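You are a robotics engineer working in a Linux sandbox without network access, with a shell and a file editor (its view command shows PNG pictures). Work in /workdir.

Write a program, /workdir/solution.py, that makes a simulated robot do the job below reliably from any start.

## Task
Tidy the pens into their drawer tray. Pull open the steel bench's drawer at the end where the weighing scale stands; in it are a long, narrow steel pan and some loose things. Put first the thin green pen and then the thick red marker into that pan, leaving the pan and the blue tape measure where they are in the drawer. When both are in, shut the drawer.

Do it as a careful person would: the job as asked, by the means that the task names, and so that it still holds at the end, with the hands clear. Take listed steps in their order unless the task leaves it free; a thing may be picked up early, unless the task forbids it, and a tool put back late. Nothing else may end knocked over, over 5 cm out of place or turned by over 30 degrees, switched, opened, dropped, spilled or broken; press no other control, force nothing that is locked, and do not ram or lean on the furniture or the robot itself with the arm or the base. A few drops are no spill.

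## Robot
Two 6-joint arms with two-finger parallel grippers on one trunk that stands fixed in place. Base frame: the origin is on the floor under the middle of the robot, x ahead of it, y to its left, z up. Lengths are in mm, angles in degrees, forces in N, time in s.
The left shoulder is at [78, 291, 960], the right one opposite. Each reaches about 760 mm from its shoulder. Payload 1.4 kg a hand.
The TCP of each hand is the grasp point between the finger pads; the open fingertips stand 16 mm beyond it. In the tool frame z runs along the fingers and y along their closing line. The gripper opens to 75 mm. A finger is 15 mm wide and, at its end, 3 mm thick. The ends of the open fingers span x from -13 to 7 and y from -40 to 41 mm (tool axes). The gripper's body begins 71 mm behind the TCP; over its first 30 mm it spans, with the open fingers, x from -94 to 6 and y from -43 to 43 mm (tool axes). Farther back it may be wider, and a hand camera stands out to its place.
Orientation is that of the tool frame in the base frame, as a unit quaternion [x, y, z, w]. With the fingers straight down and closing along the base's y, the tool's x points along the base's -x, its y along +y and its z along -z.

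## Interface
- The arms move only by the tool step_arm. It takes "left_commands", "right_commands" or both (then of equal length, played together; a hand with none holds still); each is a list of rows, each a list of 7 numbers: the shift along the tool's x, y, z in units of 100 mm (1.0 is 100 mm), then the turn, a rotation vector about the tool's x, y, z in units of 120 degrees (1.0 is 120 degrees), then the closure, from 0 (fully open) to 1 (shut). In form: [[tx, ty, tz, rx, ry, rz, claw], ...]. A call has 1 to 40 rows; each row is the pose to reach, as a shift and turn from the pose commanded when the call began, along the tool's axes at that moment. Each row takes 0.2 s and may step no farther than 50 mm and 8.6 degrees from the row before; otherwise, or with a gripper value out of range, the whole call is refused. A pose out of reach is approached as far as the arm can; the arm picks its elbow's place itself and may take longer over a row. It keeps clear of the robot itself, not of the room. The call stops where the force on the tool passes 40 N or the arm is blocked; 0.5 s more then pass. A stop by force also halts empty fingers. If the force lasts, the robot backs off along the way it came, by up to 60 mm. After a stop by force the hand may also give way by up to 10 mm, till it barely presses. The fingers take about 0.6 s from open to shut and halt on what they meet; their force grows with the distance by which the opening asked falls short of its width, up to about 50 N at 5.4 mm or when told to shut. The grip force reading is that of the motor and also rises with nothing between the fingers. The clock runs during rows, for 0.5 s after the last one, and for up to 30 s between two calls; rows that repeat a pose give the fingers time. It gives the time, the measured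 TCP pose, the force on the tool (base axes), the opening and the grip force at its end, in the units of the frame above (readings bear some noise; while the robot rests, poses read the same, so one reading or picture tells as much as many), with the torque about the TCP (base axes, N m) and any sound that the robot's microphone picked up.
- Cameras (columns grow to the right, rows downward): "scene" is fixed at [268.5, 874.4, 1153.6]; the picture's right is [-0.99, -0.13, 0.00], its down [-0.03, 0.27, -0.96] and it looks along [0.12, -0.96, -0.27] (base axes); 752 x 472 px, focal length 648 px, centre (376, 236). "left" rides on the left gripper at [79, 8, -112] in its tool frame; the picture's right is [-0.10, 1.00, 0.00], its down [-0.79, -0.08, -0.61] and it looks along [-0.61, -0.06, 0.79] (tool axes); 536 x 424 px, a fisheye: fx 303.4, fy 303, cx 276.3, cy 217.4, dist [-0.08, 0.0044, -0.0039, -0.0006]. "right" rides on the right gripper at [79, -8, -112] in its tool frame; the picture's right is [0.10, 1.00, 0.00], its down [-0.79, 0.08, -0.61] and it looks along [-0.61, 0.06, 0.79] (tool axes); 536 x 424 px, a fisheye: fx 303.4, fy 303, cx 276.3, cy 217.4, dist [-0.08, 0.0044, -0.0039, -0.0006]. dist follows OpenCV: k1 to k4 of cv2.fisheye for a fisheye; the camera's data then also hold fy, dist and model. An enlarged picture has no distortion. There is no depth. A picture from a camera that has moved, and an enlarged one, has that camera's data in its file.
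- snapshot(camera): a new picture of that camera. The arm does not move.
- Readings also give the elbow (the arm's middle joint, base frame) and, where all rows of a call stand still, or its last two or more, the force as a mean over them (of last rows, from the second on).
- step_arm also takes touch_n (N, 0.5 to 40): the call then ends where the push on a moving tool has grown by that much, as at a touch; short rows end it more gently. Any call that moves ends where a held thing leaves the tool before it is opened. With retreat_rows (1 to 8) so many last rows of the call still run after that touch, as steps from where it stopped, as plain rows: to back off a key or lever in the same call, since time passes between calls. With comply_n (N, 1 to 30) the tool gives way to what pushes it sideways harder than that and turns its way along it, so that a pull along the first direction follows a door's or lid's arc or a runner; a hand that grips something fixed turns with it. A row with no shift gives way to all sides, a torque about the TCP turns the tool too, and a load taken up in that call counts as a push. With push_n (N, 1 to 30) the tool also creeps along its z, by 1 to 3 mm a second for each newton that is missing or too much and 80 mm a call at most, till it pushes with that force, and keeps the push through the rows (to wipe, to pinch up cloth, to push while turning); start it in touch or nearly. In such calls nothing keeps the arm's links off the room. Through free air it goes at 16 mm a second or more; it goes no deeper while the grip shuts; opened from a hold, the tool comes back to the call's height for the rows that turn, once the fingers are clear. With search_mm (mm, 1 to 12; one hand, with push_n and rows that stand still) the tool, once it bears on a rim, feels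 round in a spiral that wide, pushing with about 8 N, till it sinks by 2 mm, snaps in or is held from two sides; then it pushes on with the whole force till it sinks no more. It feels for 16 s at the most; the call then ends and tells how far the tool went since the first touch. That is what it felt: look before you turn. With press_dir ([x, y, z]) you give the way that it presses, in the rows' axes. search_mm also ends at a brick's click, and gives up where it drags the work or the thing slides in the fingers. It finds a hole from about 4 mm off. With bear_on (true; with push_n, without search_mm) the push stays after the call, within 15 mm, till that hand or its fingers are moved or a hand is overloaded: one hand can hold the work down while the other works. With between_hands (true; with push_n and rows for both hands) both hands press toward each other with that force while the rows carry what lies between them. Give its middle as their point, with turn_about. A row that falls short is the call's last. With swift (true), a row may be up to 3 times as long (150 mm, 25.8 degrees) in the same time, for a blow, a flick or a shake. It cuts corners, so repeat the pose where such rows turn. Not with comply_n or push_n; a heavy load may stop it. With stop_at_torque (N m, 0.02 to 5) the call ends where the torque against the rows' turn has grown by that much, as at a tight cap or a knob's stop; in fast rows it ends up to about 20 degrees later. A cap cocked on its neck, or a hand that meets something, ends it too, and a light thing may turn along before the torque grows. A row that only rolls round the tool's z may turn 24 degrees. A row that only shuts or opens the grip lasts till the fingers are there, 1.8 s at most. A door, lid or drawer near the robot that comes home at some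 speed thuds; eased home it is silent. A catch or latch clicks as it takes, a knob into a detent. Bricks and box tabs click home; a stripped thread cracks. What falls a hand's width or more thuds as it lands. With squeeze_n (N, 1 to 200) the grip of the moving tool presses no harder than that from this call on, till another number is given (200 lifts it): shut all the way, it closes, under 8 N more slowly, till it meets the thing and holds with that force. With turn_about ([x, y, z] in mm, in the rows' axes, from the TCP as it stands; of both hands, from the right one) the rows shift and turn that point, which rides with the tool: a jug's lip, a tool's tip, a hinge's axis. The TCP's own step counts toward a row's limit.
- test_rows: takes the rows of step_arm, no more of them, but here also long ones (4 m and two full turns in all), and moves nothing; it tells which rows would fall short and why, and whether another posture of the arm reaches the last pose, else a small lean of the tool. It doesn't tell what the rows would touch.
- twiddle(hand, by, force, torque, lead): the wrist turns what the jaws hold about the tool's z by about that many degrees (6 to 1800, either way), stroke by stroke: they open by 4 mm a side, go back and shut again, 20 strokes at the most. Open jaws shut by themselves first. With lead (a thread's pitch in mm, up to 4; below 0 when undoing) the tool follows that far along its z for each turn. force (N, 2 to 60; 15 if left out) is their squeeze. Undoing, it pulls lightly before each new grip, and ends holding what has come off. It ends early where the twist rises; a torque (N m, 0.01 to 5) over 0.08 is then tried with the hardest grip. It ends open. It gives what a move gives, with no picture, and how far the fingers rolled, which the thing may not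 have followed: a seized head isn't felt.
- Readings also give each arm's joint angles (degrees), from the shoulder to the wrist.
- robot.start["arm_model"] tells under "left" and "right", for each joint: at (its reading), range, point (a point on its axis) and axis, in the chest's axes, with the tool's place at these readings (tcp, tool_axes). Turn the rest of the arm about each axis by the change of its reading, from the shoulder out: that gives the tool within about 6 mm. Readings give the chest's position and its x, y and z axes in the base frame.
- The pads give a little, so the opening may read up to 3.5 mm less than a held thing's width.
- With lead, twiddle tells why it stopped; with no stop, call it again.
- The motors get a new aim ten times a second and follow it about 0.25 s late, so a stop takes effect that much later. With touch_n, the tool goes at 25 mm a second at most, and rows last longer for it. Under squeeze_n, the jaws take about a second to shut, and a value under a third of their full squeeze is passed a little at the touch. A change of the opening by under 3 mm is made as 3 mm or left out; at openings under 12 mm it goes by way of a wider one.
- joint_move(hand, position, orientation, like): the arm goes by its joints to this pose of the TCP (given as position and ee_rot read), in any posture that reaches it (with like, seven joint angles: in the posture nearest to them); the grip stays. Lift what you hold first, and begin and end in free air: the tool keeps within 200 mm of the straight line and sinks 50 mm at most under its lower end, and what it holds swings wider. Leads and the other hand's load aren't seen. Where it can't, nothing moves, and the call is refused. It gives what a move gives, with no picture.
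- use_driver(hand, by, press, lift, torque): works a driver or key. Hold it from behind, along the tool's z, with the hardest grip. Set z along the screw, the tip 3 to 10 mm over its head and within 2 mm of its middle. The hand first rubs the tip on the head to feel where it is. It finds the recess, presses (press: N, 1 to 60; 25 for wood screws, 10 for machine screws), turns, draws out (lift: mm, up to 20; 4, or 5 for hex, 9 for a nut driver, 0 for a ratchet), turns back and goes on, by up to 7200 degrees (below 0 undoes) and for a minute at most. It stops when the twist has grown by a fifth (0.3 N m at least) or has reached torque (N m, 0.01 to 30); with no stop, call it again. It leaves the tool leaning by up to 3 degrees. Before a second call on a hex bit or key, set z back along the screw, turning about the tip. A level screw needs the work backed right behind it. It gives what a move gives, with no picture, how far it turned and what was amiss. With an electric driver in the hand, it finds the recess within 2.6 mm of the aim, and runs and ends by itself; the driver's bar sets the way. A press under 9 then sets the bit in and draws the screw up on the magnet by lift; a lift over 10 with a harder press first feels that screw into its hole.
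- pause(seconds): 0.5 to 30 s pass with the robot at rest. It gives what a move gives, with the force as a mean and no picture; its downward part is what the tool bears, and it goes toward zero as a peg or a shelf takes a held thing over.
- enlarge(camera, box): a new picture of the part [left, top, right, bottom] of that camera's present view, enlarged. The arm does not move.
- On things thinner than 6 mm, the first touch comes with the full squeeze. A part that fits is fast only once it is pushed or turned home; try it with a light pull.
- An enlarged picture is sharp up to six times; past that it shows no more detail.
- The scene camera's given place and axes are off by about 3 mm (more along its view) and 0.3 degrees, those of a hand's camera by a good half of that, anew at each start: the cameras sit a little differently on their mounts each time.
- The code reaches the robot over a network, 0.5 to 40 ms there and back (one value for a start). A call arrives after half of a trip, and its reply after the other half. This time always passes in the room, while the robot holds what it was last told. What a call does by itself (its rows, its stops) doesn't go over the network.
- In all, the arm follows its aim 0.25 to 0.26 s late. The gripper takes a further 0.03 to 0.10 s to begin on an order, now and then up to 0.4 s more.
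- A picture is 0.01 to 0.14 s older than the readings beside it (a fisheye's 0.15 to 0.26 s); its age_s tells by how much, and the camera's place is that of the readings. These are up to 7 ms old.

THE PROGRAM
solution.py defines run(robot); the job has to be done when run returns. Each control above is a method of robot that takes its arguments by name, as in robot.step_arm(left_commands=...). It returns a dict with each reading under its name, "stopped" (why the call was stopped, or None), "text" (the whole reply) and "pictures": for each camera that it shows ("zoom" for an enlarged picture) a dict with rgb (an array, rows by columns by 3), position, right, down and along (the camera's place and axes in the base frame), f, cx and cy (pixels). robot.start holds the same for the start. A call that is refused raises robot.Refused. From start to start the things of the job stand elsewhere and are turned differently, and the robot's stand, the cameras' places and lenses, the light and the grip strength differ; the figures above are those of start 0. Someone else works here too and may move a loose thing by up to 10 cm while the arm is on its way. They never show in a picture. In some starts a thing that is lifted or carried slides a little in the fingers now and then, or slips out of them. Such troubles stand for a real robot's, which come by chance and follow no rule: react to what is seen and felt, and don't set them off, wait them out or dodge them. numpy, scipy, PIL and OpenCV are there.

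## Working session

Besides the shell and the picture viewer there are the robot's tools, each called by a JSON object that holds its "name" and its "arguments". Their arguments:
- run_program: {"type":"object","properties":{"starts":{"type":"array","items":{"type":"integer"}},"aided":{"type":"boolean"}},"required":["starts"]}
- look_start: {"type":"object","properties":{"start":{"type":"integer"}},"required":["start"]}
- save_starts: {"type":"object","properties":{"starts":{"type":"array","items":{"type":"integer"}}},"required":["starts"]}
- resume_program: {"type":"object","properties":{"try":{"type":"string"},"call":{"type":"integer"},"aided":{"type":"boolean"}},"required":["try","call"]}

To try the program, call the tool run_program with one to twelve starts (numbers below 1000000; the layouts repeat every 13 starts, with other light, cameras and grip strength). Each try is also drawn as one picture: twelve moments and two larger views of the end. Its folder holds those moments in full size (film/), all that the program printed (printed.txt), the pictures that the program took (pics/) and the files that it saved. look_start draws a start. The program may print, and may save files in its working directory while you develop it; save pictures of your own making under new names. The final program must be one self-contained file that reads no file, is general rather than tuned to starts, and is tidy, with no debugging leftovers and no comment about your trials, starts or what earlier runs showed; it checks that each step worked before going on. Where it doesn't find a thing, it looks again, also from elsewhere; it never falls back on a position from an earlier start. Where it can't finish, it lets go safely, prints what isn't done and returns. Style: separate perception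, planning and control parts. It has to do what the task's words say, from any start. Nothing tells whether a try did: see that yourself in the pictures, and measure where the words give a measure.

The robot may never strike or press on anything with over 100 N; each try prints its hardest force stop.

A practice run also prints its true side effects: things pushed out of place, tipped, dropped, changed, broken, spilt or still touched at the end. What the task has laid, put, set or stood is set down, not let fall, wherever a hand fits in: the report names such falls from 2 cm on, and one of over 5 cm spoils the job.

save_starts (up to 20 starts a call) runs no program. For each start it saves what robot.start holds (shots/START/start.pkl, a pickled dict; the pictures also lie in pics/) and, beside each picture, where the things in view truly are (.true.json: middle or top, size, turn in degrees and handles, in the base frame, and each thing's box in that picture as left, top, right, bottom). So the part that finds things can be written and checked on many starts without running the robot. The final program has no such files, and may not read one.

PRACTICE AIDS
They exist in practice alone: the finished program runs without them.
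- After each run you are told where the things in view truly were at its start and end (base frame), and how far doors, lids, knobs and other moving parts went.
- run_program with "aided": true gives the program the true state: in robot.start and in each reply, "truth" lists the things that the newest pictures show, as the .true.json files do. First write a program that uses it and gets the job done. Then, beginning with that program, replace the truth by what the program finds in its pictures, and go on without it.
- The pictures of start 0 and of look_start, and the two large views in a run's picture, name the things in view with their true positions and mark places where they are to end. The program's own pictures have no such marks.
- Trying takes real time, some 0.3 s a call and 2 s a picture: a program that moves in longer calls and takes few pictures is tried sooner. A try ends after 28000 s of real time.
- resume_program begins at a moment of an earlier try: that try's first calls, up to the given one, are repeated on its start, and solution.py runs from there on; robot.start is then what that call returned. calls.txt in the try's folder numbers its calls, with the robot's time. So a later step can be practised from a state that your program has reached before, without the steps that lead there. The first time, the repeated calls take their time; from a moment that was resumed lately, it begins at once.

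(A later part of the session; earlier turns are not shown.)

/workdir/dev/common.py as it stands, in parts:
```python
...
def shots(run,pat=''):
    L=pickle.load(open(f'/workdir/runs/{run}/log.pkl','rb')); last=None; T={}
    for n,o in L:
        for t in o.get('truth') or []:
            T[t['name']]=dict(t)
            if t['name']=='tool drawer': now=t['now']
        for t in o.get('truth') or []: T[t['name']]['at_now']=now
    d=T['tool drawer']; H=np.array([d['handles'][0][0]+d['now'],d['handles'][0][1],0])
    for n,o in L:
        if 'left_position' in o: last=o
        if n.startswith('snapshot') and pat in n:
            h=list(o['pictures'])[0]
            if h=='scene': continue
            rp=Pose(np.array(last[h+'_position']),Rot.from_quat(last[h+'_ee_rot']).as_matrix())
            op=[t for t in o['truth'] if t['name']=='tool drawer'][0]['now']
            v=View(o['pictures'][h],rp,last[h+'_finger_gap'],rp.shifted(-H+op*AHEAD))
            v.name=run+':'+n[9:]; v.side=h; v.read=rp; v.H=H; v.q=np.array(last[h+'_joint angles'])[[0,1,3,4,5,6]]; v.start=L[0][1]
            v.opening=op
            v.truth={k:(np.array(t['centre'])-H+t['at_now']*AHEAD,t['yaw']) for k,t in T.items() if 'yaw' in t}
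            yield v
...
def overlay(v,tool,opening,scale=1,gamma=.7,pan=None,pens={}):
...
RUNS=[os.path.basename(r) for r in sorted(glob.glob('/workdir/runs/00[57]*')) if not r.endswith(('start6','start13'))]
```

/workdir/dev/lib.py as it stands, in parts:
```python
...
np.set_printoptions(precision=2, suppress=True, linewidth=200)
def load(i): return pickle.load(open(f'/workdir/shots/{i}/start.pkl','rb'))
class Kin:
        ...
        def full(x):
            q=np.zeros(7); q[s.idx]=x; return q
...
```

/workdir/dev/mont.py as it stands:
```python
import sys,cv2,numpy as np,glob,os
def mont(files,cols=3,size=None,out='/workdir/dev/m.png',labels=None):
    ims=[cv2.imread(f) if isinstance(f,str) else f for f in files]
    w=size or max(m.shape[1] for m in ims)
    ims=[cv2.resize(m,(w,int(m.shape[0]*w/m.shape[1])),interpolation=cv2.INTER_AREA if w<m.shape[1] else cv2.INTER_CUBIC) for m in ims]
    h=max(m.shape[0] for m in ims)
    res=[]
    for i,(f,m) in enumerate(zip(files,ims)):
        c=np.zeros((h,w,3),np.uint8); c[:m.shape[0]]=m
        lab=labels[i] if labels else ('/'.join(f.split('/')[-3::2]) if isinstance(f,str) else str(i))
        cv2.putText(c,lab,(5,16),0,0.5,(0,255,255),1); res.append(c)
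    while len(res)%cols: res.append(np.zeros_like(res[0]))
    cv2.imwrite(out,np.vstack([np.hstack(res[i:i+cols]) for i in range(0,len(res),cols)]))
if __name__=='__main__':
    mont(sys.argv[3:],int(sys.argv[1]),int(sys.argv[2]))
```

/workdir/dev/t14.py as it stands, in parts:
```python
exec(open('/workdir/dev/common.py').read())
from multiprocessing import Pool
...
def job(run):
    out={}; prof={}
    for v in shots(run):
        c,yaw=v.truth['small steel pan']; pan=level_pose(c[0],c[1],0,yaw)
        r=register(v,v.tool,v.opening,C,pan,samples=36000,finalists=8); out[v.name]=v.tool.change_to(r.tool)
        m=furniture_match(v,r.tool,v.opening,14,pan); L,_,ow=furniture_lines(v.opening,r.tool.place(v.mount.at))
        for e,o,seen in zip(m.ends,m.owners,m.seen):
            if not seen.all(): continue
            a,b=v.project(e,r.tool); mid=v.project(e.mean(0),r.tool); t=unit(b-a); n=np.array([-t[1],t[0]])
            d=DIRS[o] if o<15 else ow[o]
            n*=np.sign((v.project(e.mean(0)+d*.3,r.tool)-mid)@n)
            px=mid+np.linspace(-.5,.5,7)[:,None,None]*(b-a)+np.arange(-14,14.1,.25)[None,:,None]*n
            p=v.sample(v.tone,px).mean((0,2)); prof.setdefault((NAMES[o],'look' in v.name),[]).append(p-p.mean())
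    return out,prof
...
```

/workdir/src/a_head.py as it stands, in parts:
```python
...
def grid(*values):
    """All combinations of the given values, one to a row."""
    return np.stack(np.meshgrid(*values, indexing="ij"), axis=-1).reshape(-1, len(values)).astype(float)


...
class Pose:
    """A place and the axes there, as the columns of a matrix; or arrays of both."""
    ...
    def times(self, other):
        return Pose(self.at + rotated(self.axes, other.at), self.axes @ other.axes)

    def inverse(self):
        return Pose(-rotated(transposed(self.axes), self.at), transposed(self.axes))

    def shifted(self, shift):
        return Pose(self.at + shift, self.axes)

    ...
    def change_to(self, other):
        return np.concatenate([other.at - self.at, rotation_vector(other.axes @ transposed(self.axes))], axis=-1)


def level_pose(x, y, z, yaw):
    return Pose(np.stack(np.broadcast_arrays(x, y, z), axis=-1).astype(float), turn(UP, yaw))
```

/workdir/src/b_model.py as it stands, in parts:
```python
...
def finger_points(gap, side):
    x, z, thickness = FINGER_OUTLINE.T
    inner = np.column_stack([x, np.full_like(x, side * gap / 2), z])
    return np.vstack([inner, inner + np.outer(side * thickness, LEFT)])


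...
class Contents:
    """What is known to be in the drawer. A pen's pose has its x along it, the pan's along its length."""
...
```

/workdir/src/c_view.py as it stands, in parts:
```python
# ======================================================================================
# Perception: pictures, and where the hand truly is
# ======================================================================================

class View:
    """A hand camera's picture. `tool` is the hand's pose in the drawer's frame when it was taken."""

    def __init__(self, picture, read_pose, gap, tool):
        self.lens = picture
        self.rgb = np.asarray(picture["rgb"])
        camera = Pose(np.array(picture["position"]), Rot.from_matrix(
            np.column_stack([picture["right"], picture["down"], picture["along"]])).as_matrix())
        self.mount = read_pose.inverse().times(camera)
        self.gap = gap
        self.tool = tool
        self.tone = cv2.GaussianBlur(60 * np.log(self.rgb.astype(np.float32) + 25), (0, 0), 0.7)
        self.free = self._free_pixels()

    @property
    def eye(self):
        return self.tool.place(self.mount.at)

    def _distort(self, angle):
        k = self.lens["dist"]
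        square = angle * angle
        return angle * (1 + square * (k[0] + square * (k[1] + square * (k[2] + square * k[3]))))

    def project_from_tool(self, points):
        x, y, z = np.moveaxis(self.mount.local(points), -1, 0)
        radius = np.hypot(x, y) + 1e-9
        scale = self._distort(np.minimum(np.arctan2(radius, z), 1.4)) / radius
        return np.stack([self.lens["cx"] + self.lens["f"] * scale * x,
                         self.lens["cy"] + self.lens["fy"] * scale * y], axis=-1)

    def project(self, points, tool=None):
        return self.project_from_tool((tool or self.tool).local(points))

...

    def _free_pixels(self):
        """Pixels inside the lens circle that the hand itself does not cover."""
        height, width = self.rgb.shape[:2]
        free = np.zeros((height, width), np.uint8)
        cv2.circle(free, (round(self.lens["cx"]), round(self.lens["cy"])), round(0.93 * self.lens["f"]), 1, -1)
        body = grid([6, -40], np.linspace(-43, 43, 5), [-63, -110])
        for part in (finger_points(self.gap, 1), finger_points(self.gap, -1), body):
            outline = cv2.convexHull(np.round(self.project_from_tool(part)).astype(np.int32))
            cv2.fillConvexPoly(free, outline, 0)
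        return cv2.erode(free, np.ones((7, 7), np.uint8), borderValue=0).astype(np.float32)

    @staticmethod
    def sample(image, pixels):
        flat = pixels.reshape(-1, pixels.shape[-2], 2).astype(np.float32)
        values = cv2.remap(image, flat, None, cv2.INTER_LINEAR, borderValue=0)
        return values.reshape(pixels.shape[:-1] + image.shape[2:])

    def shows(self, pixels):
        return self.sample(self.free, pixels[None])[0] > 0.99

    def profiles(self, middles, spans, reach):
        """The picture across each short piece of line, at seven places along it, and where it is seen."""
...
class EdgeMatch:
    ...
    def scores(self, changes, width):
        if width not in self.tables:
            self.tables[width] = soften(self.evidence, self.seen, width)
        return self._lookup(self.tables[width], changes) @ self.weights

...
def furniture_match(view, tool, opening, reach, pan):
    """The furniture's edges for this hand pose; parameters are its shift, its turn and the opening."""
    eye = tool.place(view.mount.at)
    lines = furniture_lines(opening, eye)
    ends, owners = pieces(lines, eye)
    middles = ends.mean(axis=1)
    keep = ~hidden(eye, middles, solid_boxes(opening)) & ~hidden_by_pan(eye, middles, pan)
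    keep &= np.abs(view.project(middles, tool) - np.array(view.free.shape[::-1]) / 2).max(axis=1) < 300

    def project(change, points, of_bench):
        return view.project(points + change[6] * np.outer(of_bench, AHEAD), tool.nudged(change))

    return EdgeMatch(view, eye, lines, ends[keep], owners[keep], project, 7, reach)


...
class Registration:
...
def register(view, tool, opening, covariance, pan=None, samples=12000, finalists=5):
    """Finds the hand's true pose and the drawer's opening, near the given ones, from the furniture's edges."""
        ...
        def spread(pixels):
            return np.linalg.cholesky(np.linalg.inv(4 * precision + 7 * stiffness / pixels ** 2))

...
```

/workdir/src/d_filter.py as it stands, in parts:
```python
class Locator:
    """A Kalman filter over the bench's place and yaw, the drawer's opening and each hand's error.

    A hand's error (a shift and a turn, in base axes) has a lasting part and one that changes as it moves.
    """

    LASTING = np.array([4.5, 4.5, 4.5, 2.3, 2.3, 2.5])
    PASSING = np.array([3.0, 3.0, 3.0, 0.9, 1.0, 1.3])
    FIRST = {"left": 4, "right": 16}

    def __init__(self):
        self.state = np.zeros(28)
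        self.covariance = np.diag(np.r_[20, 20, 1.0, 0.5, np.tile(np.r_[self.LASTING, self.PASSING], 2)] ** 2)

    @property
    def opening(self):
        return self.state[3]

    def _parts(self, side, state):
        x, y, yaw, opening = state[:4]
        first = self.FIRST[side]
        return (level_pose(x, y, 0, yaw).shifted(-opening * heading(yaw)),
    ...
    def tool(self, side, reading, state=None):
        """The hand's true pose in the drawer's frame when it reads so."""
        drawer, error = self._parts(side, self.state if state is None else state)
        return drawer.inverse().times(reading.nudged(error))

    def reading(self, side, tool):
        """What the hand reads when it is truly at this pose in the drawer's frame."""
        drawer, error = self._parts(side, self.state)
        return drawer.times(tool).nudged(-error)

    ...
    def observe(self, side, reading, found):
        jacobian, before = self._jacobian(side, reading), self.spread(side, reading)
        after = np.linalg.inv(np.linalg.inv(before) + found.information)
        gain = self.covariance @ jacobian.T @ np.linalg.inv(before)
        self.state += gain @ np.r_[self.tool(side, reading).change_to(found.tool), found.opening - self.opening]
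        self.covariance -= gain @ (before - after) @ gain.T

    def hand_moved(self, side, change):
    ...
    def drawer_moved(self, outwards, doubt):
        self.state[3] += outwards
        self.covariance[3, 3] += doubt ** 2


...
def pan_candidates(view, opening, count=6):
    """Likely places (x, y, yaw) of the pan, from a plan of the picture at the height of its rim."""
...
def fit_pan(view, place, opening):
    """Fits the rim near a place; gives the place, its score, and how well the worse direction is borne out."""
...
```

View /tmp/005_start2.png

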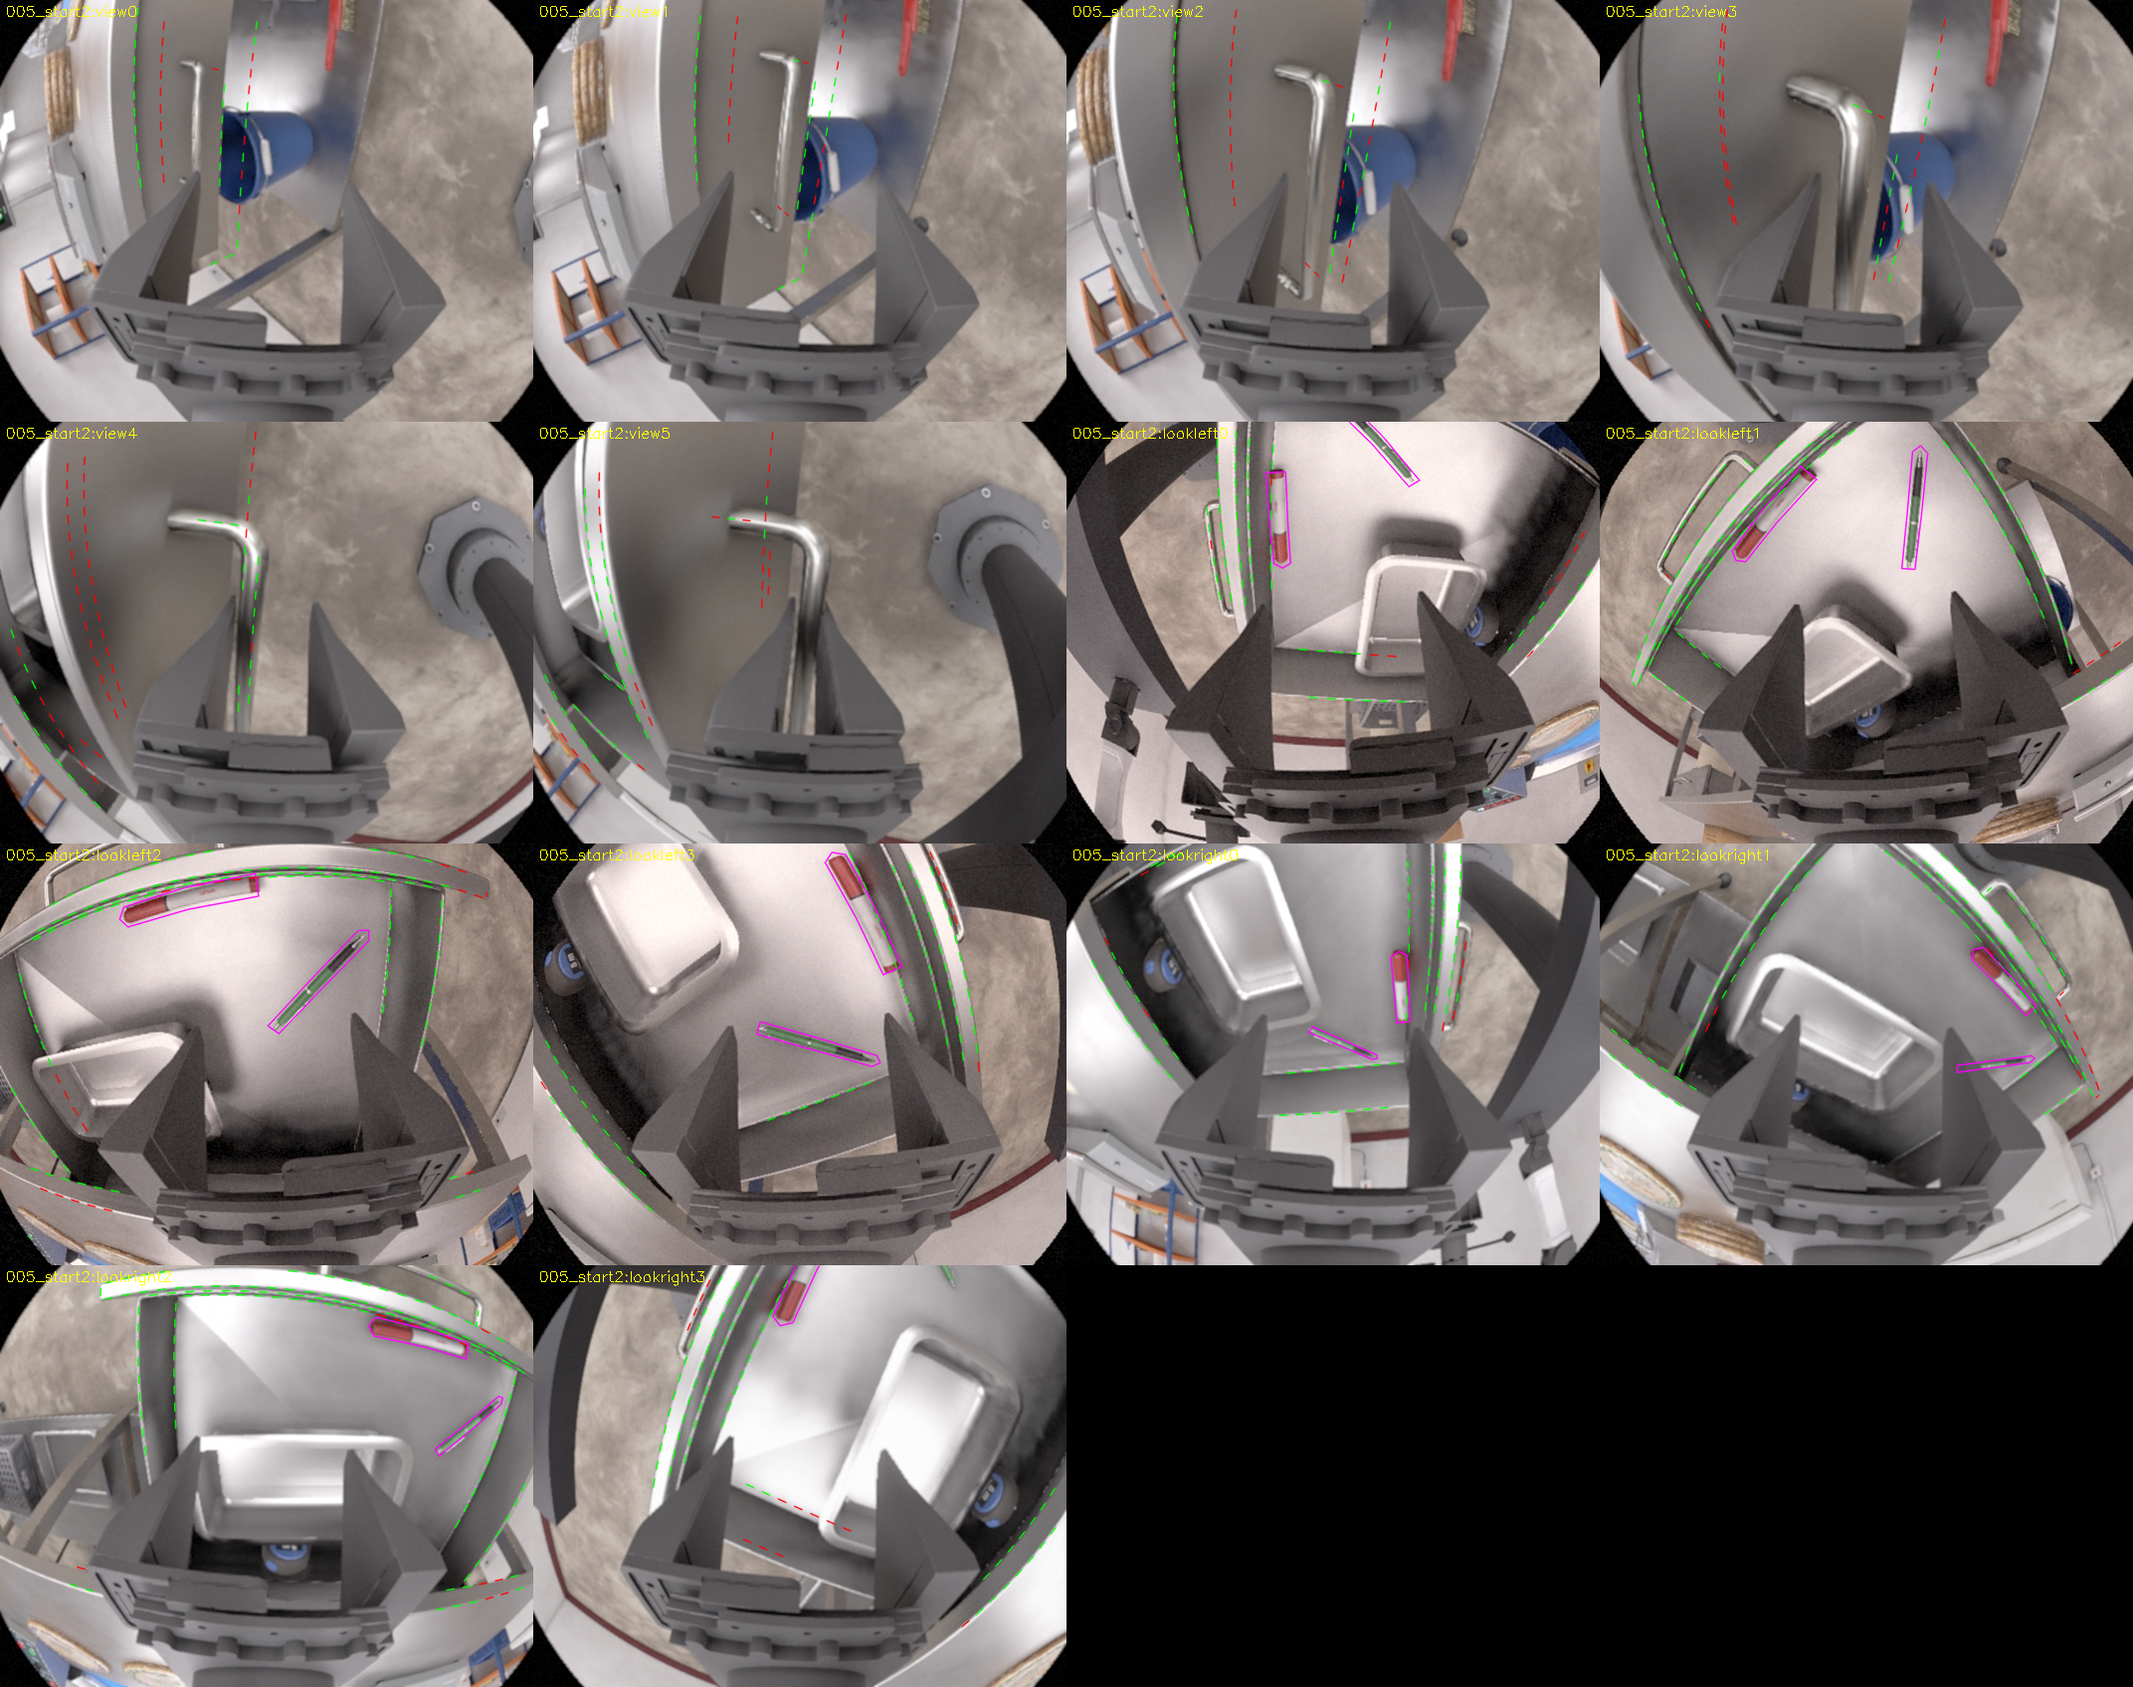

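```bash
cd /workdir && cat > dev/t15.py <<'EOF'
exec(open('/workdir/dev/common.py').read())
from multiprocessing import Pool
def job(run):
    out=[]; loc=Locator(); last={}; C=Contents()
    for v in shots(run):
        if 'look' not in v.name: continue
        if v.side in last: loc.hand_moved(v.side,last[v.side].change_to(v.read))
        last[v.side]=v.read
        if loc.state[0]==0: loc.state[:2]=v.H[:2]; loc.drawer_moved(v.opening,3); loc.covariance[:2,:2]*=.05
        c,yaw=v.truth['small steel pan']; tp=level_pose(c[0],c[1],0,yaw)
        r=register(v,loc.tool(v.side,v.read),loc.opening,loc.spread(v.side,v.read),tp)
        loc.observe(v.side,v.read,r); v.tool=loc.tool(v.side,v.read)
        place,s,sh=fit_pan(v,np.r_[c[:2],yaw],loc.opening)
        line='%-24s true: %s %.1f %.2f | '%(v.name,place-np.r_[c[:2],yaw],s,sh)
        for cand in pan_candidates(v,loc.opening):
            place,s,sh=fit_pan(v,cand,loc.opening); d=place-np.r_[c[:2],yaw]; d[2]=(d[2]+90)%180-90
            line+=' %s%.0f/%.2f'%('*' if np.abs(d).max()<8 else '',s,sh)
        out.append(line)
    return out
with Pool(2) as p:
    for o in p.imap(job,sys.argv[1:] or RUNS): print('\n'.join(o),flush=True)
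EOF
python dev/t15.py; python dev/mont.py 3 700 shots/{0,2,5,7,10,11}/pics/000_scene.png
```

```text
005_start1:lookleft0     true: [ 0.8  0.3 -0.4] 12.1 0.66 |  *13/0.65 *12/0.66 7/0.39 5/0.29 *13/0.64 6/0.36
005_start1:lookleft1     true: [-0.6 -1.8 -0.3] 12.3 0.56 |  *14/0.56 *13/0.42 8/0.32 5/0.28 5/0.32 4/0.18
005_start1:lookleft2     true: [-0.9 -2.2 -0.3] 13.4 0.48 |  *14/0.49 8/0.34 10/0.37 9/0.33 5/0.25 10/0.24
005_start1:lookleft3     true: [ 2.6 -7.7  0. ] 11.5 0.49 |  *12/0.45 7/0.29 10/0.15 14/0.43 8/0.34 4/0.35
005_start1:lookright0    true: [-0.6 -8.6 -0.4] 23.6 0.74 |  24/0.71 10/0.32 9/0.30 23/0.73 4/0.26 5/0.30
005_start1:lookright1    true: [-0.4  0.5 -0.1] 17.6 0.50 |  *19/0.53 *17/0.49 *18/0.55 6/0.20 7/0.28 *17/0.47
005_start1:lookright2    true: [-0.3 -0.1 -0.3] 18.5 0.59 |  *19/0.59 *18/0.56 9/0.27 *18/0.58 *18/0.63 6/0.39
005_start1:lookright3    true: [ 3.6 -7.5  0.4] 21.9 0.63 |  *22/0.62 *21/0.59 *20/0.61 -1/0.08 10/0.30 *21/0.59
005_start2:lookleft0     true: [-0.7 -4.6 -0.5] 15.0 0.62 |  *13/0.62 11/0.58 *15/0.62 *15/0.63 *14/0.63 5/0.34
005_start2:lookleft1     true: [-4.4 -1.2 -0.9] 6.5 0.64 |  5/0.28 5/0.24 4/0.25 6/0.29 5/0.35 2/0.27
005_start2:lookleft2     true: [-0.5 -0.  -0.4] 11.7 0.50 |  *12/0.51 8/0.28 8/0.24 5/0.29 5/0.31 3/0.21
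005_start2:lookleft3     true: [ 1.9 -2.9 -0. ] 10.6 0.37 |  11/0.40 *9/0.35 6/0.31 8/0.35 7/0.31 *9/0.37
005_start2:lookright0    true: [ 0.1  0.6 -0.4] 13.5 0.40 |  *15/0.41 8/0.34 *14/0.38 5/0.32 *14/0.41 2/0.18
005_start2:lookright1    true: [-0.2 -0.3 -0.2] 13.3 0.50 |  *13/0.48 6/0.26 *13/0.48 *12/0.50 *13/0.49 5/0.32
005_start2:lookright2    true: [-1.  -0.2 -0.1] 11.2 0.49 |  8/0.16 10/0.22 *11/0.52 5/0.14 *8/0.43 7/0.12
005_start2:lookright3    true: [ 0.9 -9.9 -0.1] 12.3 0.47 |  11/0.44 6/0.23 8/0.38 11/0.46 9/0.38 12/0.48
007_start10:lookleft0    true: [ 0.3 -2.2  3.1] 0.0 0.00 |  1/0.19 4/0.24 2/0.14 3/0.13 2/0.16 3/0.20
007_start10:lookleft1    true: [-1.5 -1.2 -0.2] 12.4 0.60 |  *12/0.60 *11/0.57 *11/0.60 11/0.41 *11/0.57 8/0.51
007_start10:lookleft2    true: [-0.1 -2.   0. ] 14.0 0.65 |  *14/0.66 6/0.22 11/0.47 10/0.40 6/0.31 *13/0.66
007_start10:lookleft3    true: [-0.8 -1.9  0.6] 16.6 0.69 |  *15/0.69 9/0.34 *16/0.69 7/0.27 10/0.36 3/0.20
007_start10:lookright0   true: [ 3.3 -0.1  0.1] 19.6 0.54 |  *19/0.52 *19/0.51 13/0.35 10/0.23 *18/0.52 8/0.27
007_start10:lookright1   true: [ 0.3 -0.1  0.4] 29.6 0.75 |  *29/0.72 11/0.40 *29/0.78 *27/0.73 15/0.44 *15/0.45
007_start10:lookright2   true: [0.2 0.9 0.4] 25.5 0.50 |  *26/0.50 *26/0.51 14/0.39 *24/0.51 8/0.44 *24/0.56
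007_start10:lookright3   true: [1.5 3.4 0.4] 18.1 0.48 |  *16/0.48 *14/0.45 *14/0.45 6/0.27 7/0.27 *13/0.46
007_start11:lookleft0    true: [-8.2 -7.   2.5] 0.0 0.00 |  7/0.32 5/0.30 6/0.28 7/0.27 2/0.18 5/0.28
007_start11:lookleft1    true: [-1.7 -0.8 -0.1] 4.4 0.48 |  6/0.18 9/0.35 5/0.33 5/0.28 3/0.40 3/0.29
007_start11:lookleft2    true: [ 0.3 -2.2  3.1] 0.0 0.00 |  9/0.31 6/0.28 1/0.14 1/0.14 2/0.24 4/0.17
007_start11:lookleft3    true: [-0.2 -2.1  0.9] 21.1 0.77 |  *21/0.77 *20/0.76 12/0.47 9/0.42 *20/0.73 *19/0.80
007_start11:lookright0   true: [-0.3 -1.6  0.7] 18.8 0.58 |  *18/0.60 8/0.38 *20/0.59 3/0.13 *19/0.59 10/0.33
007_start11:lookright1   true: [ 0.1 -0.7  1.1] 21.2 0.62 |  *20/0.59 12/0.56 *20/0.59 3/0.27 *18/0.56 11/0.58
007_start11:lookright2   true: [-0.6 -0.2  0.5] 17.2 0.59 |  *18/0.60 10/0.40 10/0.25 11/0.28 7/0.23 6/0.37
007_start11:lookright3   true: [ 2.9 -7.5  1.3] 15.1 0.62 |  *14/0.58 *15/0.63 10/0.32 10/0.34 *15/0.61 -0/0.10
007_start12:lookleft0    true: [-0.2  3.9  0.3] 7.3 0.55 |  10/0.32 7/0.30 5/0.17 9/0.28 2/0.28 3/0.19
007_start12:lookleft1    true: [ 0.6 -1.2  0.5] 13.8 0.85 |  *13/0.85 10/0.62 4/0.20 5/0.29 4/0.23 8/0.29
007_start12:lookleft2    true: [ 0.5 -2.1  0.4] 16.1 0.65 |  *14/0.64 *15/0.59 *16/0.62 7/0.42 7/0.51 *6/0.29
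007_start12:lookleft3    true: [ 1.4 -0.2  0.2] 11.2 0.58 |  *12/0.58 1/0.16 6/0.29 4/0.16 5/0.30 2/0.21
007_start12:lookright0   true: [2.1 0.3 0.3] 21.3 0.60 |  *22/0.65 11/0.30 *21/0.71 12/0.31 6/0.19 *20/0.66
007_start12:lookright1   true: [-0.5 -0.6  0.5] 22.8 0.70 |  *22/0.67 *22/0.67 6/0.26 11/0.36 *20/0.68 3/0.22
007_start12:lookright2   true: [-0.9  0.7  0.4] 22.7 0.69 |  *22/0.68 18/0.32 16/0.34 8/0.39 2/0.21 12/0.28
007_start12:lookright3   true: [ 3.2 -4.9  0.2] 18.5 0.61 |  *19/0.60 *19/0.59 9/0.36 *19/0.61 9/0.32 4/0.23
007_start17:lookleft0    true: [-0.3  4.2 -0.3] 2.5 0.00 |  0/0.00 6/0.37 5/0.27 5/0.22 4/0.21 5/0.33
007_start17:lookleft1    true: [-0.1 -0.  -0.1] 11.0 0.64 |  *11/0.62 *11/0.64 5/0.00 7/0.61 *11/0.70 *12/0.64
007_start17:lookleft2    true: [-0.  -0.1 -0. ] 7.2 0.42 |  *8/0.42 4/0.22 5/0.31 4/0.30 5/0.50 4/0.28
007_start17:lookleft3    true: [ 1.3 -1.4  0.1] 9.5 0.61 |  10/0.35 12/0.37 6/0.30 10/0.36 4/0.28 4/0.29
007_start17:lookright0   true: [ 0.3 -0.9  0. ] 30.4 0.65 |  *29/0.65 15/0.33 *30/0.65 *30/0.65 15/0.34 *27/0.62
007_start17:lookright1   true: [ 0.1 -0.5  0. ] 34.0 0.77 |  *33/0.80 17/0.41 *30/0.78 15/0.41 *32/0.77 9/0.31
007_start17:lookright2   true: [0.2 4.3 0.1] 26.8 0.49 |  *25/0.47 11/0.34 *27/0.47 *24/0.48 18/0.37 *25/0.46
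007_start17:lookright3   true: [ 0.9  6.5 -0.1] 18.0 0.47 |  *19/0.47 9/0.26 *15/0.34 13/0.28 *13/0.40 3/0.22
007_start20:lookleft0    true: [ 0.3 -2.2  3.1] 0.0 0.00 |  4/0.16 6/0.34 5/0.24 4/0.19 3/0.15 5/0.11
007_start20:lookleft1    true: [-0.1 -2.7  0.2] 6.2 0.73 |  9/0.34 10/0.42 5/0.43 *6/0.73 9/0.50 *6/0.73
007_start20:lookleft2    true: [ 0.  -1.8  0.2] 3.9 0.41 |  9/0.33 7/0.19 5/0.32 3/0.19 4/0.25 *3/0.33
007_start20:lookleft3    true: [-12.1  -3.3   0.8] 7.2 0.00 |  6/0.22 8/0.34 6/0.28 7/0.15 5/0.18 7/0.21
007_start20:lookright0   true: [ 0.4  0.  -0. ] 24.6 0.50 |  *26/0.50 *24/0.52 *24/0.49 *24/0.50 12/0.35 *24/0.50
007_start20:lookright1   true: [ 0.  -0.5  0.3] 25.5 0.58 |  *25/0.59 *26/0.58 14/0.45 *23/0.63 *25/0.61 *16/0.54
007_start20:lookright2   true: [ 0.1 -0.   0.1] 28.4 0.72 |  *28/0.73 *29/0.71 *28/0.72 *27/0.73 12/0.32 *29/0.73
007_start20:lookright3   true: [-0.2  0.1  0.1] 21.3 0.64 |  *21/0.63 *21/0.64 *21/0.63 6/0.31 9/0.30 *19/0.65
007_start26:lookleft0    true: [-1.   3.5  0.2] 8.0 0.58 |  11/0.36 5/0.28 6/0.24 6/0.20 4/0.21 2/0.20
007_start26:lookleft1    true: [-0.2  0.5 -0. ] 14.4 0.65 |  *15/0.66 *16/0.65 *16/0.65 *14/0.65 7/0.43 *8/0.42
007_start26:lookleft2    true: [ 0.9 -2.3 -0. ] 13.3 0.51 |  *14/0.52 *15/0.56 *15/0.54 5/0.31 *13/0.55 *14/0.55
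007_start26:lookleft3    true: [ 2.1 -1.9  0.6] 9.4 0.61 |  7/0.33 12/0.41 5/0.20 6/0.28 7/0.27 5/0.23
007_start26:lookright0   true: [ 3.7 -1.3  0.6] 18.5 0.54 |  *18/0.54 *19/0.53 14/0.33 *16/0.53 14/0.35 13/0.33
007_start26:lookright1   true: [-0.1 -0.2  0.2] 31.0 0.88 |  *30/0.87 *30/0.86 *28/0.81 14/0.43 6/0.34 *29/0.81
007_start26:lookright2   true: [-0.9 -0.   0. ] 37.2 0.84 |  *37/0.84 *32/0.83 15/0.36 *35/0.84 14/0.30 *35/0.81
007_start26:lookright3   true: [-0.1  1.1  0.2] 22.7 0.62 |  *22/0.62 *22/0.63 *21/0.63 8/0.29 6/0.27 5/0.28
007_start3:lookleft0     true: [2.  4.8 1.5] 6.9 0.23 |  14/0.36 5/0.24 6/0.24 7/0.15 7/0.21 7/0.19
007_start3:lookleft1     true: [1.3 0.7 1.1] 12.1 0.72 |  *11/0.73 4/0.20 8/0.38 2/0.16 *12/0.74 8/0.40
007_start3:lookleft2     true: [ 0.1 -0.5  0.5] 19.1 0.82 |  *19/0.82 *18/0.82 9/0.36 8/0.36 *16/0.69 4/0.19
007_start3:lookleft3     true: [ 1.8 -0.1  0.6] 11.4 0.69 |  3/0.20 0/0.14 7/0.23 4/0.19 7/0.18 3/0.24
007_start3:lookright0    true: [ 0.3  0.3 -0.1] 18.2 0.37 |  19/0.43 *20/0.38 20/0.48 8/0.23 6/0.18 19/0.44
007_start3:lookright1    true: [ 0.  -0.2  0.2] 20.3 0.40 |  *20/0.40 2/0.14 9/0.39 *18/0.39 *19/0.40 *20/0.41
007_start3:lookright2    true: [ 0.3 -0.2  0. ] 20.8 0.72 |  *20/0.71 *19/0.71 15/0.39 5/0.17 *19/0.72 3/0.12
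007_start3:lookright3    true: [ 2.3  2.1 -0. ] 17.3 0.62 |  *17/0.62 4/0.20 10/0.36 *16/0.61 7/0.34 5/0.17
007_start5:lookleft0     true: [ 4.3 -0.9 -1.4] 4.5 0.61 |  *5/0.65 3/0.14 4/0.33 *4/0.65 5/0.36 7/0.34
007_start5:lookleft1     true: [-0.7  0.1 -0.4] 12.7 0.58 |  *13/0.58 *13/0.58 *12/0.58 9/0.50 9/0.50 *11/0.58
007_start5:lookleft2     true: [ 5.9 -0.2 -0.4] 10.9 0.70 |  *11/0.67 7/0.69 8/0.63 *10/0.69 3/0.23 7/0.63
007_start5:lookleft3     true: [ 0.4 -0.7  0.3] 10.4 0.60 |  7/0.26 5/0.26 7/0.30 2/0.20 4/0.27 3/0.18
007_start5:lookright0    true: [ 1.2 -0.5 -0.3] 20.9 0.70 |  *21/0.70 10/0.34 *21/0.70 7/0.33 *22/0.71 *22/0.70
007_start5:lookright1    true: [ 0.  -0.5  0.4] 22.4 0.64 |  *24/0.66 *22/0.67 7/0.30 *23/0.65 6/0.29 10/0.32
007_start5:lookright2    true: [-0.5  0.3  0.3] 26.7 0.67 |  *26/0.69 8/0.27 *25/0.65 8/0.30 *28/0.67 *26/0.67
007_start5:lookright3    true: [ 0.1  2.4 -0.3] 17.8 0.67 |  *16/0.64 *15/0.33 5/0.18 *18/0.66 4/0.20 6/0.19
007_start8:lookleft0     true: [0.3 2.4 0.4] 7.0 0.58 |  2/0.21 6/0.25 6/0.22 5/0.21 4/0.41 2/0.17
007_start8:lookleft1     true: [ 0.  -1.2  0. ] 14.7 0.63 |  *14/0.63 *15/0.63 8/0.44 *14/0.64 *14/0.64 9/0.44
007_start8:lookleft2     true: [ 0.1 -3.  -0. ] 20.1 0.71 |  *21/0.72 *20/0.71 *21/0.70 5/0.27 5/0.23 5/0.36
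007_start8:lookleft3     true: [ 1.6 -6.8  0.5] 10.4 0.59 |  *11/0.59 6/0.18 6/0.32 8/0.31 6/0.31 4/0.16
007_start8:lookright0    true: [ 0.4 -2.1  0.1] 26.0 0.86 |  *27/0.88 11/0.40 *26/0.73 *25/0.75 12/0.43 *25/0.76
007_start8:lookright1    true: [ 0.4 -0.7  0.4] 32.9 0.80 |  *33/0.81 12/0.45 *31/0.81 *30/0.83 11/0.42 *29/0.80
007_start8:lookright2    true: [-0.   0.1  0.1] 34.5 0.86 |  *34/0.86 *33/0.86 9/0.35 *32/0.86 *32/0.88 16/0.37
007_start8:lookright3    true: [-0.   2.   0.1] 21.5 0.56 |  *21/0.56 20/0.53 8/0.26 9/0.28 18/0.49 8/0.25
007_start9:lookleft0     true: [ 0.3 -2.2  3.1] 0.0 0.00 |  11/0.34 5/0.29 6/0.22 5/0.25 9/0.31 4/0.24
007_start9:lookleft1     true: [-0.3  1.8  0.3] 12.5 0.84 |  *13/0.84 8/0.30 11/0.36 8/0.32 *12/0.84 7/0.37
007_start9:lookleft2     true: [ 0.7  0.1 -0. ] 16.7 0.69 |  *16/0.69 14/0.33 9/0.41 9/0.29 4/0.27 7/0.20
007_start9:lookleft3     true: [17.   1.6 -0.4] 8.7 0.48 |  6/0.16 8/0.24 8/0.33 3/0.17 6/0.26 2/0.14
007_start9:lookright0    true: [-14.   -4.8  -0.5] 26.0 0.42 |  *29/0.47 24/0.38 9/0.29 8/0.28 9/0.31 14/0.33
007_start9:lookright1    true: [-0.4  5.3 -0.1] 16.9 0.64 |  *18/0.63 *16/0.55 13/0.48 8/0.25 *12/0.46 7/0.20
007_start9:lookright2    true: [ 0.5  0.3 -0. ] 22.5 0.68 |  *23/0.68 15/0.48 14/0.43 6/0.22 *19/0.67 4/0.20
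007_start9:lookright3    true: [-0.   1.6 -0.4] 20.4 0.47 |  *21/0.51 *19/0.47 1/0.19 *19/0.51 2/0.25 4/0.25
```

View /workdir/dev/m.png

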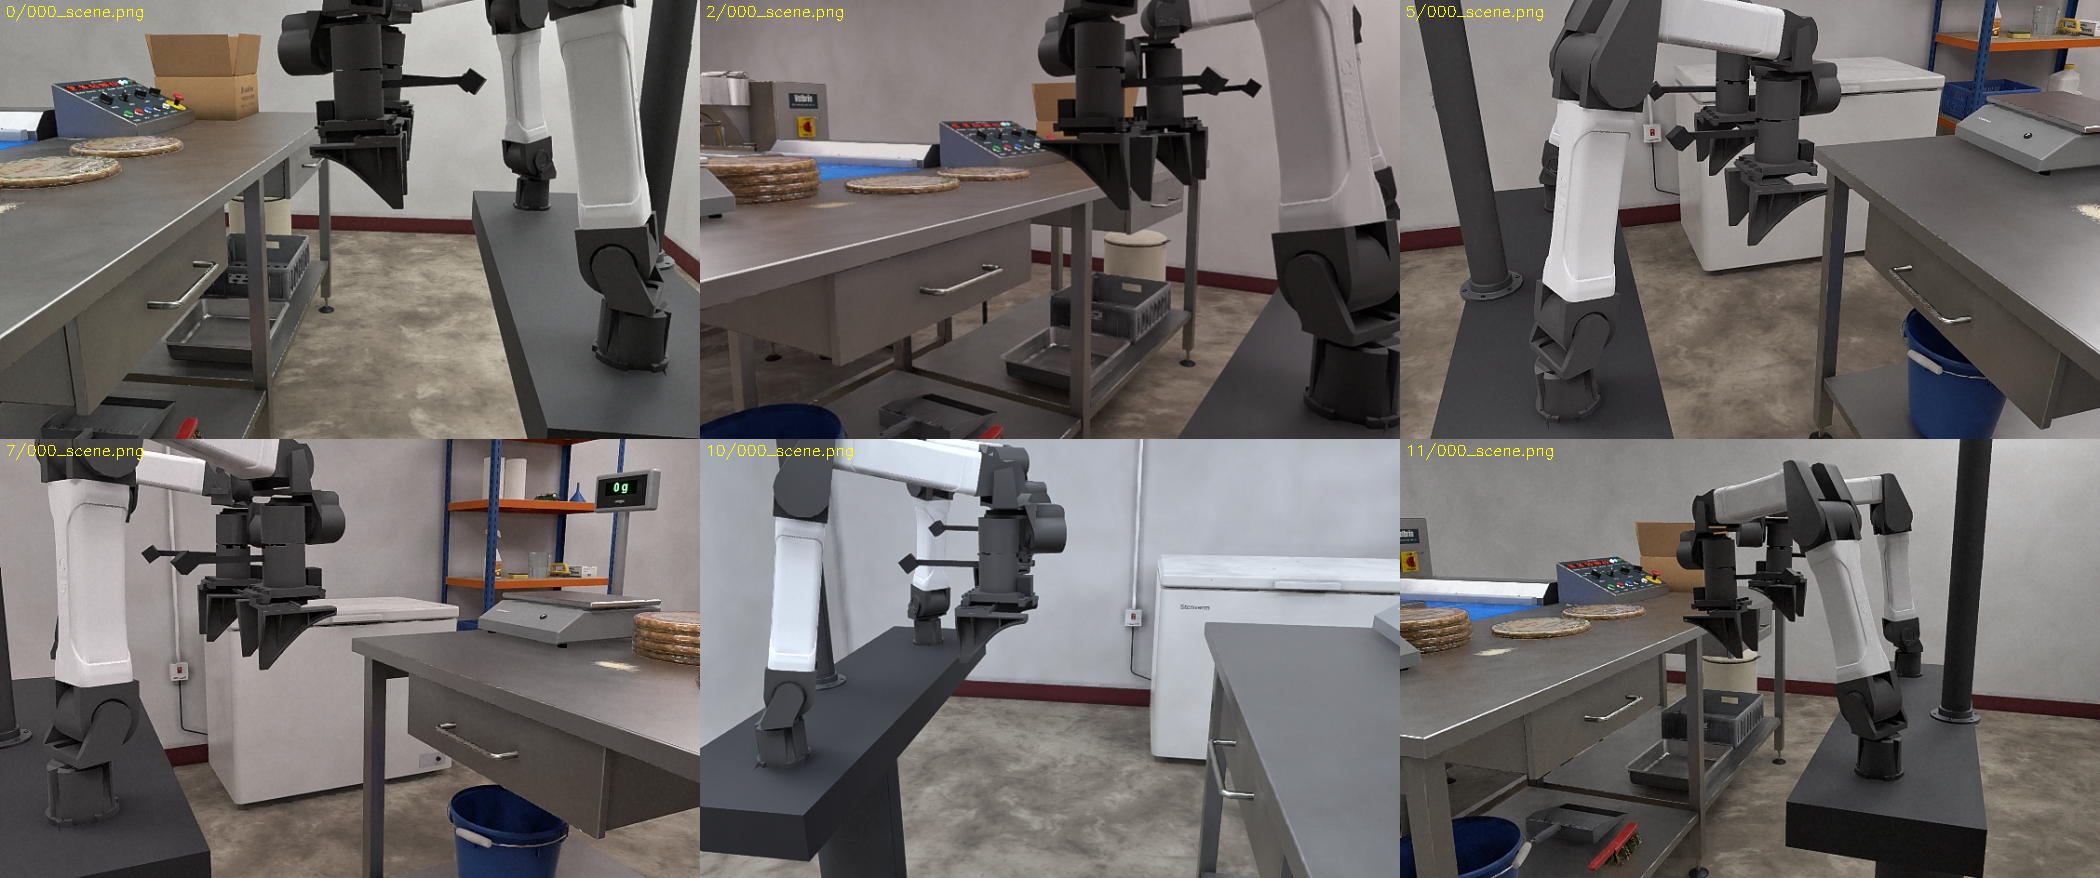

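```bash
cd /workdir && python - <<'EOF'
import re
s=open('src/c_view.py').read()
old=s[s.index('class View:'):s.index('    @property\n    def eye')]
new='''def camera_pose(picture):
    axes = np.column_stack([picture["right"], picture["down"], picture["along"]])
    return Pose(np.array(picture["position"], float), Rot.from_matrix(axes).as_matrix())


class View:
    """A picture. `reading` is the read pose of what carries the camera, and `tool` its true pose in the
    drawer's frame; `gap` is the opening of the fingers, or None for the fixed camera."""

    def __init__(self, picture, reading, gap, tool):
        self.lens = {"fy": picture["f"], "dist": None, **picture}
        self.rgb = np.asarray(picture["rgb"])
        self.mount = reading.inverse().times(camera_pose(picture))
        self.tool = tool
        self.tone = cv2.GaussianBlur(60 * np.log(self.rgb.astype(np.float32) + 25), (0, 0), 0.7)
        self.free = self._free_pixels(gap)

'''
s=s.replace(old,new)
s=s.replace('''        k = self.lens["dist"]
        square = angle * angle
        return angle * (1''','''        k, square = self.lens["dist"], angle * angle
        return np.tan(angle) if k is None else angle * (1''')
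old=s[s.index('    def _free_pixels(self):'):s.index('    @staticmethod\n    def sample')]
new='''    def _free_pixels(self, gap):
        """Pixels inside the lens circle that the hand itself does not cover."""
        free = np.full(self.rgb.shape[:2], gap is None, np.uint8)
        if gap is not None:
            cv2.circle(free, (round(self.lens["cx"]), round(self.lens["cy"])), round(0.93 * self.lens["f"]), 1, -1)
            body = grid([6, -40], np.linspace(-43, 43, 5), [-63, -110])
            for part in (finger_points(gap, 1), finger_points(gap, -1), body):
                outline = cv2.convexHull(np.round(self.project_from_tool(part)).astype(np.int32))
                cv2.fillConvexPoly(free, outline, 0)
        return cv2.erode(free, np.ones((7, 7), np.uint8), borderValue=0).astype(np.float32)

'''
s=s.replace(old,new)
s=s.replace('''    keep &= np.abs(view.project(middles, tool) - np.array(view.free.shape[::-1]) / 2).max(axis=1) < 300
''','''    half = np.array(view.free.shape[::-1]) / 2
    keep &= np.all(np.abs(view.project(middles, tool) - half) < half + 50, axis=1)
''')
s=s.replace('''    def shows(self, pixels):
        return self.sample(self.free, pixels[None])[0] > 0.99

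''','')
open('src/c_view.py','w').write(s)
s=open('src/d_filter.py').read()
s=s.replace('''    FIRST = {"left": 4, "right": 16}

    def __init__(self):
        self.state = np.zeros(28)
        self.covariance = np.diag(np.r_[20, 20, 1.0, 0.5, np.tile(np.r_[self.LASTING, self.PASSING], 2)] ** 2)
''','''    FIXED_CAMERA = np.array([3.5, 4.5, 3.5, 0.35, 0.35, 0.35])
    FIRST = {"left": 4, "right": 16, "scene": 28}

    def __init__(self):
        hand = np.r_[self.LASTING, self.PASSING]
        self.covariance = np.diag(np.r_[20, 20, 0.7, 0.5, hand, hand, self.FIXED_CAMERA, np.zeros(6)] ** 2)
        self.state = np.zeros(len(self.covariance))
''')
open('src/d_filter.py','w').write(s)
EOF
cat > dev/t16.py <<'EOF'
exec(open('/workdir/dev/common.py').read())
from multiprocessing import Pool
import json
def job(f):
    if f.endswith('start.pkl'):
        st=pickle.load(open(f,'rb')); T=json.load(open(f.replace('start.pkl','pics/000_scene.true.json')))
        T=T if isinstance(T,list) else T.get('things',T)
    else:
        st=pickle.load(open(f,'rb'))[0][1]; T=st['truth']
    d=[t for t in T if t['name']=='tool drawer']
    H=np.array(d[0]['handles'][0]) if d else np.zeros(3)
    pic=st['pictures']['scene']; rp=camera_pose(pic); v=View(pic,rp,None,None); loc=Locator(); t0=time.time()
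    cov=loc.spread('scene',rp)
    tool_for=lambda place: loc.tool('scene',rp,np.r_[place,loc.state[2:]])
    attempt=lambda tool: register(v,tool,0.0,cov,finalists=3)
    fit_at=lambda tool: furniture_match(v,tool,0.0,20,None).scores(grid([-3,0,3],[-4,0,4],*[[0]]*5),2.5).max()
    fits=[attempt(tool_for([x,-50])) for x in np.arange(540,790,40)]
    rough=max(fits,key=lambda f:f.score)
    along=sorted((rough.tool.shifted(y*LEFT) for y in np.arange(-252,253,12)),key=fit_at)
    best=max((attempt(tool_for((rp.at-t.at)[:2])) for t in along[-2:]),key=lambda f:f.score)
    line='%-40s H %s err %s sc %.0f %.2f %.2f | %s t%.1f'%(f[9:],H,(rp.at-best.tool.at-H)[:2],best.score,best.share,best.handle_share,[(round((rp.at-x.tool.at-H)[0]),round(x.score)) for x in fits],time.time()-t0)
    return line,overlay(v,best.tool,0)
F=sorted(glob.glob('/workdir/shots/*/start.pkl'))+[f'/workdir/runs/{r}/log.pkl' for r in RUNS if r.split('start')[1] in('17','20','26')]
with Pool(2) as p: R=p.map(job,F)
print('\n'.join(r[0] for r in R)); mont([r[1] for r in R],4,size=560)
EOF
python dev/t16.py
```

```text
shots/0/start.pkl                        H [626.   0. 790.] err [ 5.7 -7.5] sc 13 0.67 0.42 | [(-45, 5), (4, 9), (5, 11), (11, 10), (13, 8), (58, 3), (171, 5)] t0.8
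shots/1/start.pkl                        H [626. -50. 790.] err [ 26.8 169.8] sc 6 0.72 0.39 | [(-86, 1), (-21, 3), (1, 5), (23, 5), (56, 5), (76, 3), (110, 2)] t0.5
shots/10/start.pkl                       H [ 676. -100.  790.] err [-3.  13.7] sc 9 0.53 0.34 | [(-153, 2), (-104, 1), (-3, 5), (-2, 9), (-2, 8), (0, 5), (71, 2)] t0.6
shots/11/start.pkl                       H [676. -50. 790.] err [11.2 -5.9] sc 11 0.76 0.47 | [(-144, 3), (-26, 6), (-16, 8), (4, 11), (9, 10), (24, 9), (34, 5)] t0.6
shots/12/start.pkl                       H [626. -50. 790.] err [2.8 1.2] sc 15 0.73 0.49 | [(-8, 10), (-3, 13), (3, 15), (8, 14), (14, 11), (14, 7), (187, 6)] t0.7
shots/2/start.pkl                        H [676. -50. 790.] err [20.3 -9.9] sc 13 0.54 0.50 | [(-95, 8), (-83, 9), (3, 11), (11, 13), (14, 13), (18, 12), (73, 11)] t0.8
shots/3/start.pkl                        H [626. -50. 790.] err [-2.8  3.6] sc 15 0.72 0.54 | [(-14, 10), (-10, 13), (-1, 15), (2, 13), (6, 11), (76, 3), (202, 2)] t0.7
shots/4/start.pkl                        H [676. -50. 790.] err [13.1 -8.8] sc 13 0.60 0.44 | [(-92, 7), (-82, 9), (-14, 13), (5, 14), (9, 13), (18, 12), (24, 6)] t0.8
shots/5/start.pkl                        H [ 626. -100.  790.] err [-3.9  0.3] sc 15 0.72 0.44 | [(-10, 8), (-6, 11), (-3, 14), (2, 14), (8, 11), (150, 6), (159, 6)] t0.8
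shots/6/start.pkl                        H [626. -50. 790.] err [ 1.2 -2.1] sc 15 0.75 0.54 | [(-5, 9), (-2, 13), (3, 15), (9, 14), (16, 11), (21, 7), (125, 4)] t0.7
shots/7/start.pkl                        H [ 676. -100.  790.] err [4.1 2. ] sc 17 0.77 0.47 | [(-92, 4), (-84, 6), (-3, 11), (-3, 14), (7, 14), (10, 12), (14, 9)] t0.7
shots/8/start.pkl                        H [626. -50. 790.] err [  2.9 -10. ] sc 14 0.74 0.43 | [(-76, 2), (-1, 11), (1, 14), (5, 12), (7, 3), (147, 3), (155, 3)] t0.7
shots/9/start.pkl                        H [626. -50. 790.] err [0.7 0.9] sc 14 0.72 0.49 | [(-9, 8), (-5, 11), (-2, 13), (8, 12), (18, 10), (108, 7), (142, 6)] t0.8
runs/007_start17/log.pkl                 H [676. -50. 790.] err [0.9 3.6] sc 12 0.64 0.50 | [(-140, 0), (-104, 1), (1, 10), (1, 11), (1, 12), (1, 10), (59, -1)] t0.8
runs/007_start20/log.pkl                 H [ 676. -100.  790.] err [0.6 4.9] sc 16 0.75 0.54 | [(-122, 4), (-4, 8), (-8, 13), (6, 16), (9, 16), (16, 13), (18, 11)] t0.9
runs/007_start26/log.pkl                 H [626.   0. 790.] err [1.2 5.3] sc 7 0.52 0.31 | [(-90, 0), (-14, 4), (1, 7), (1, 5), (94, 5), (97, 5), (102, 2)] t0.7
```

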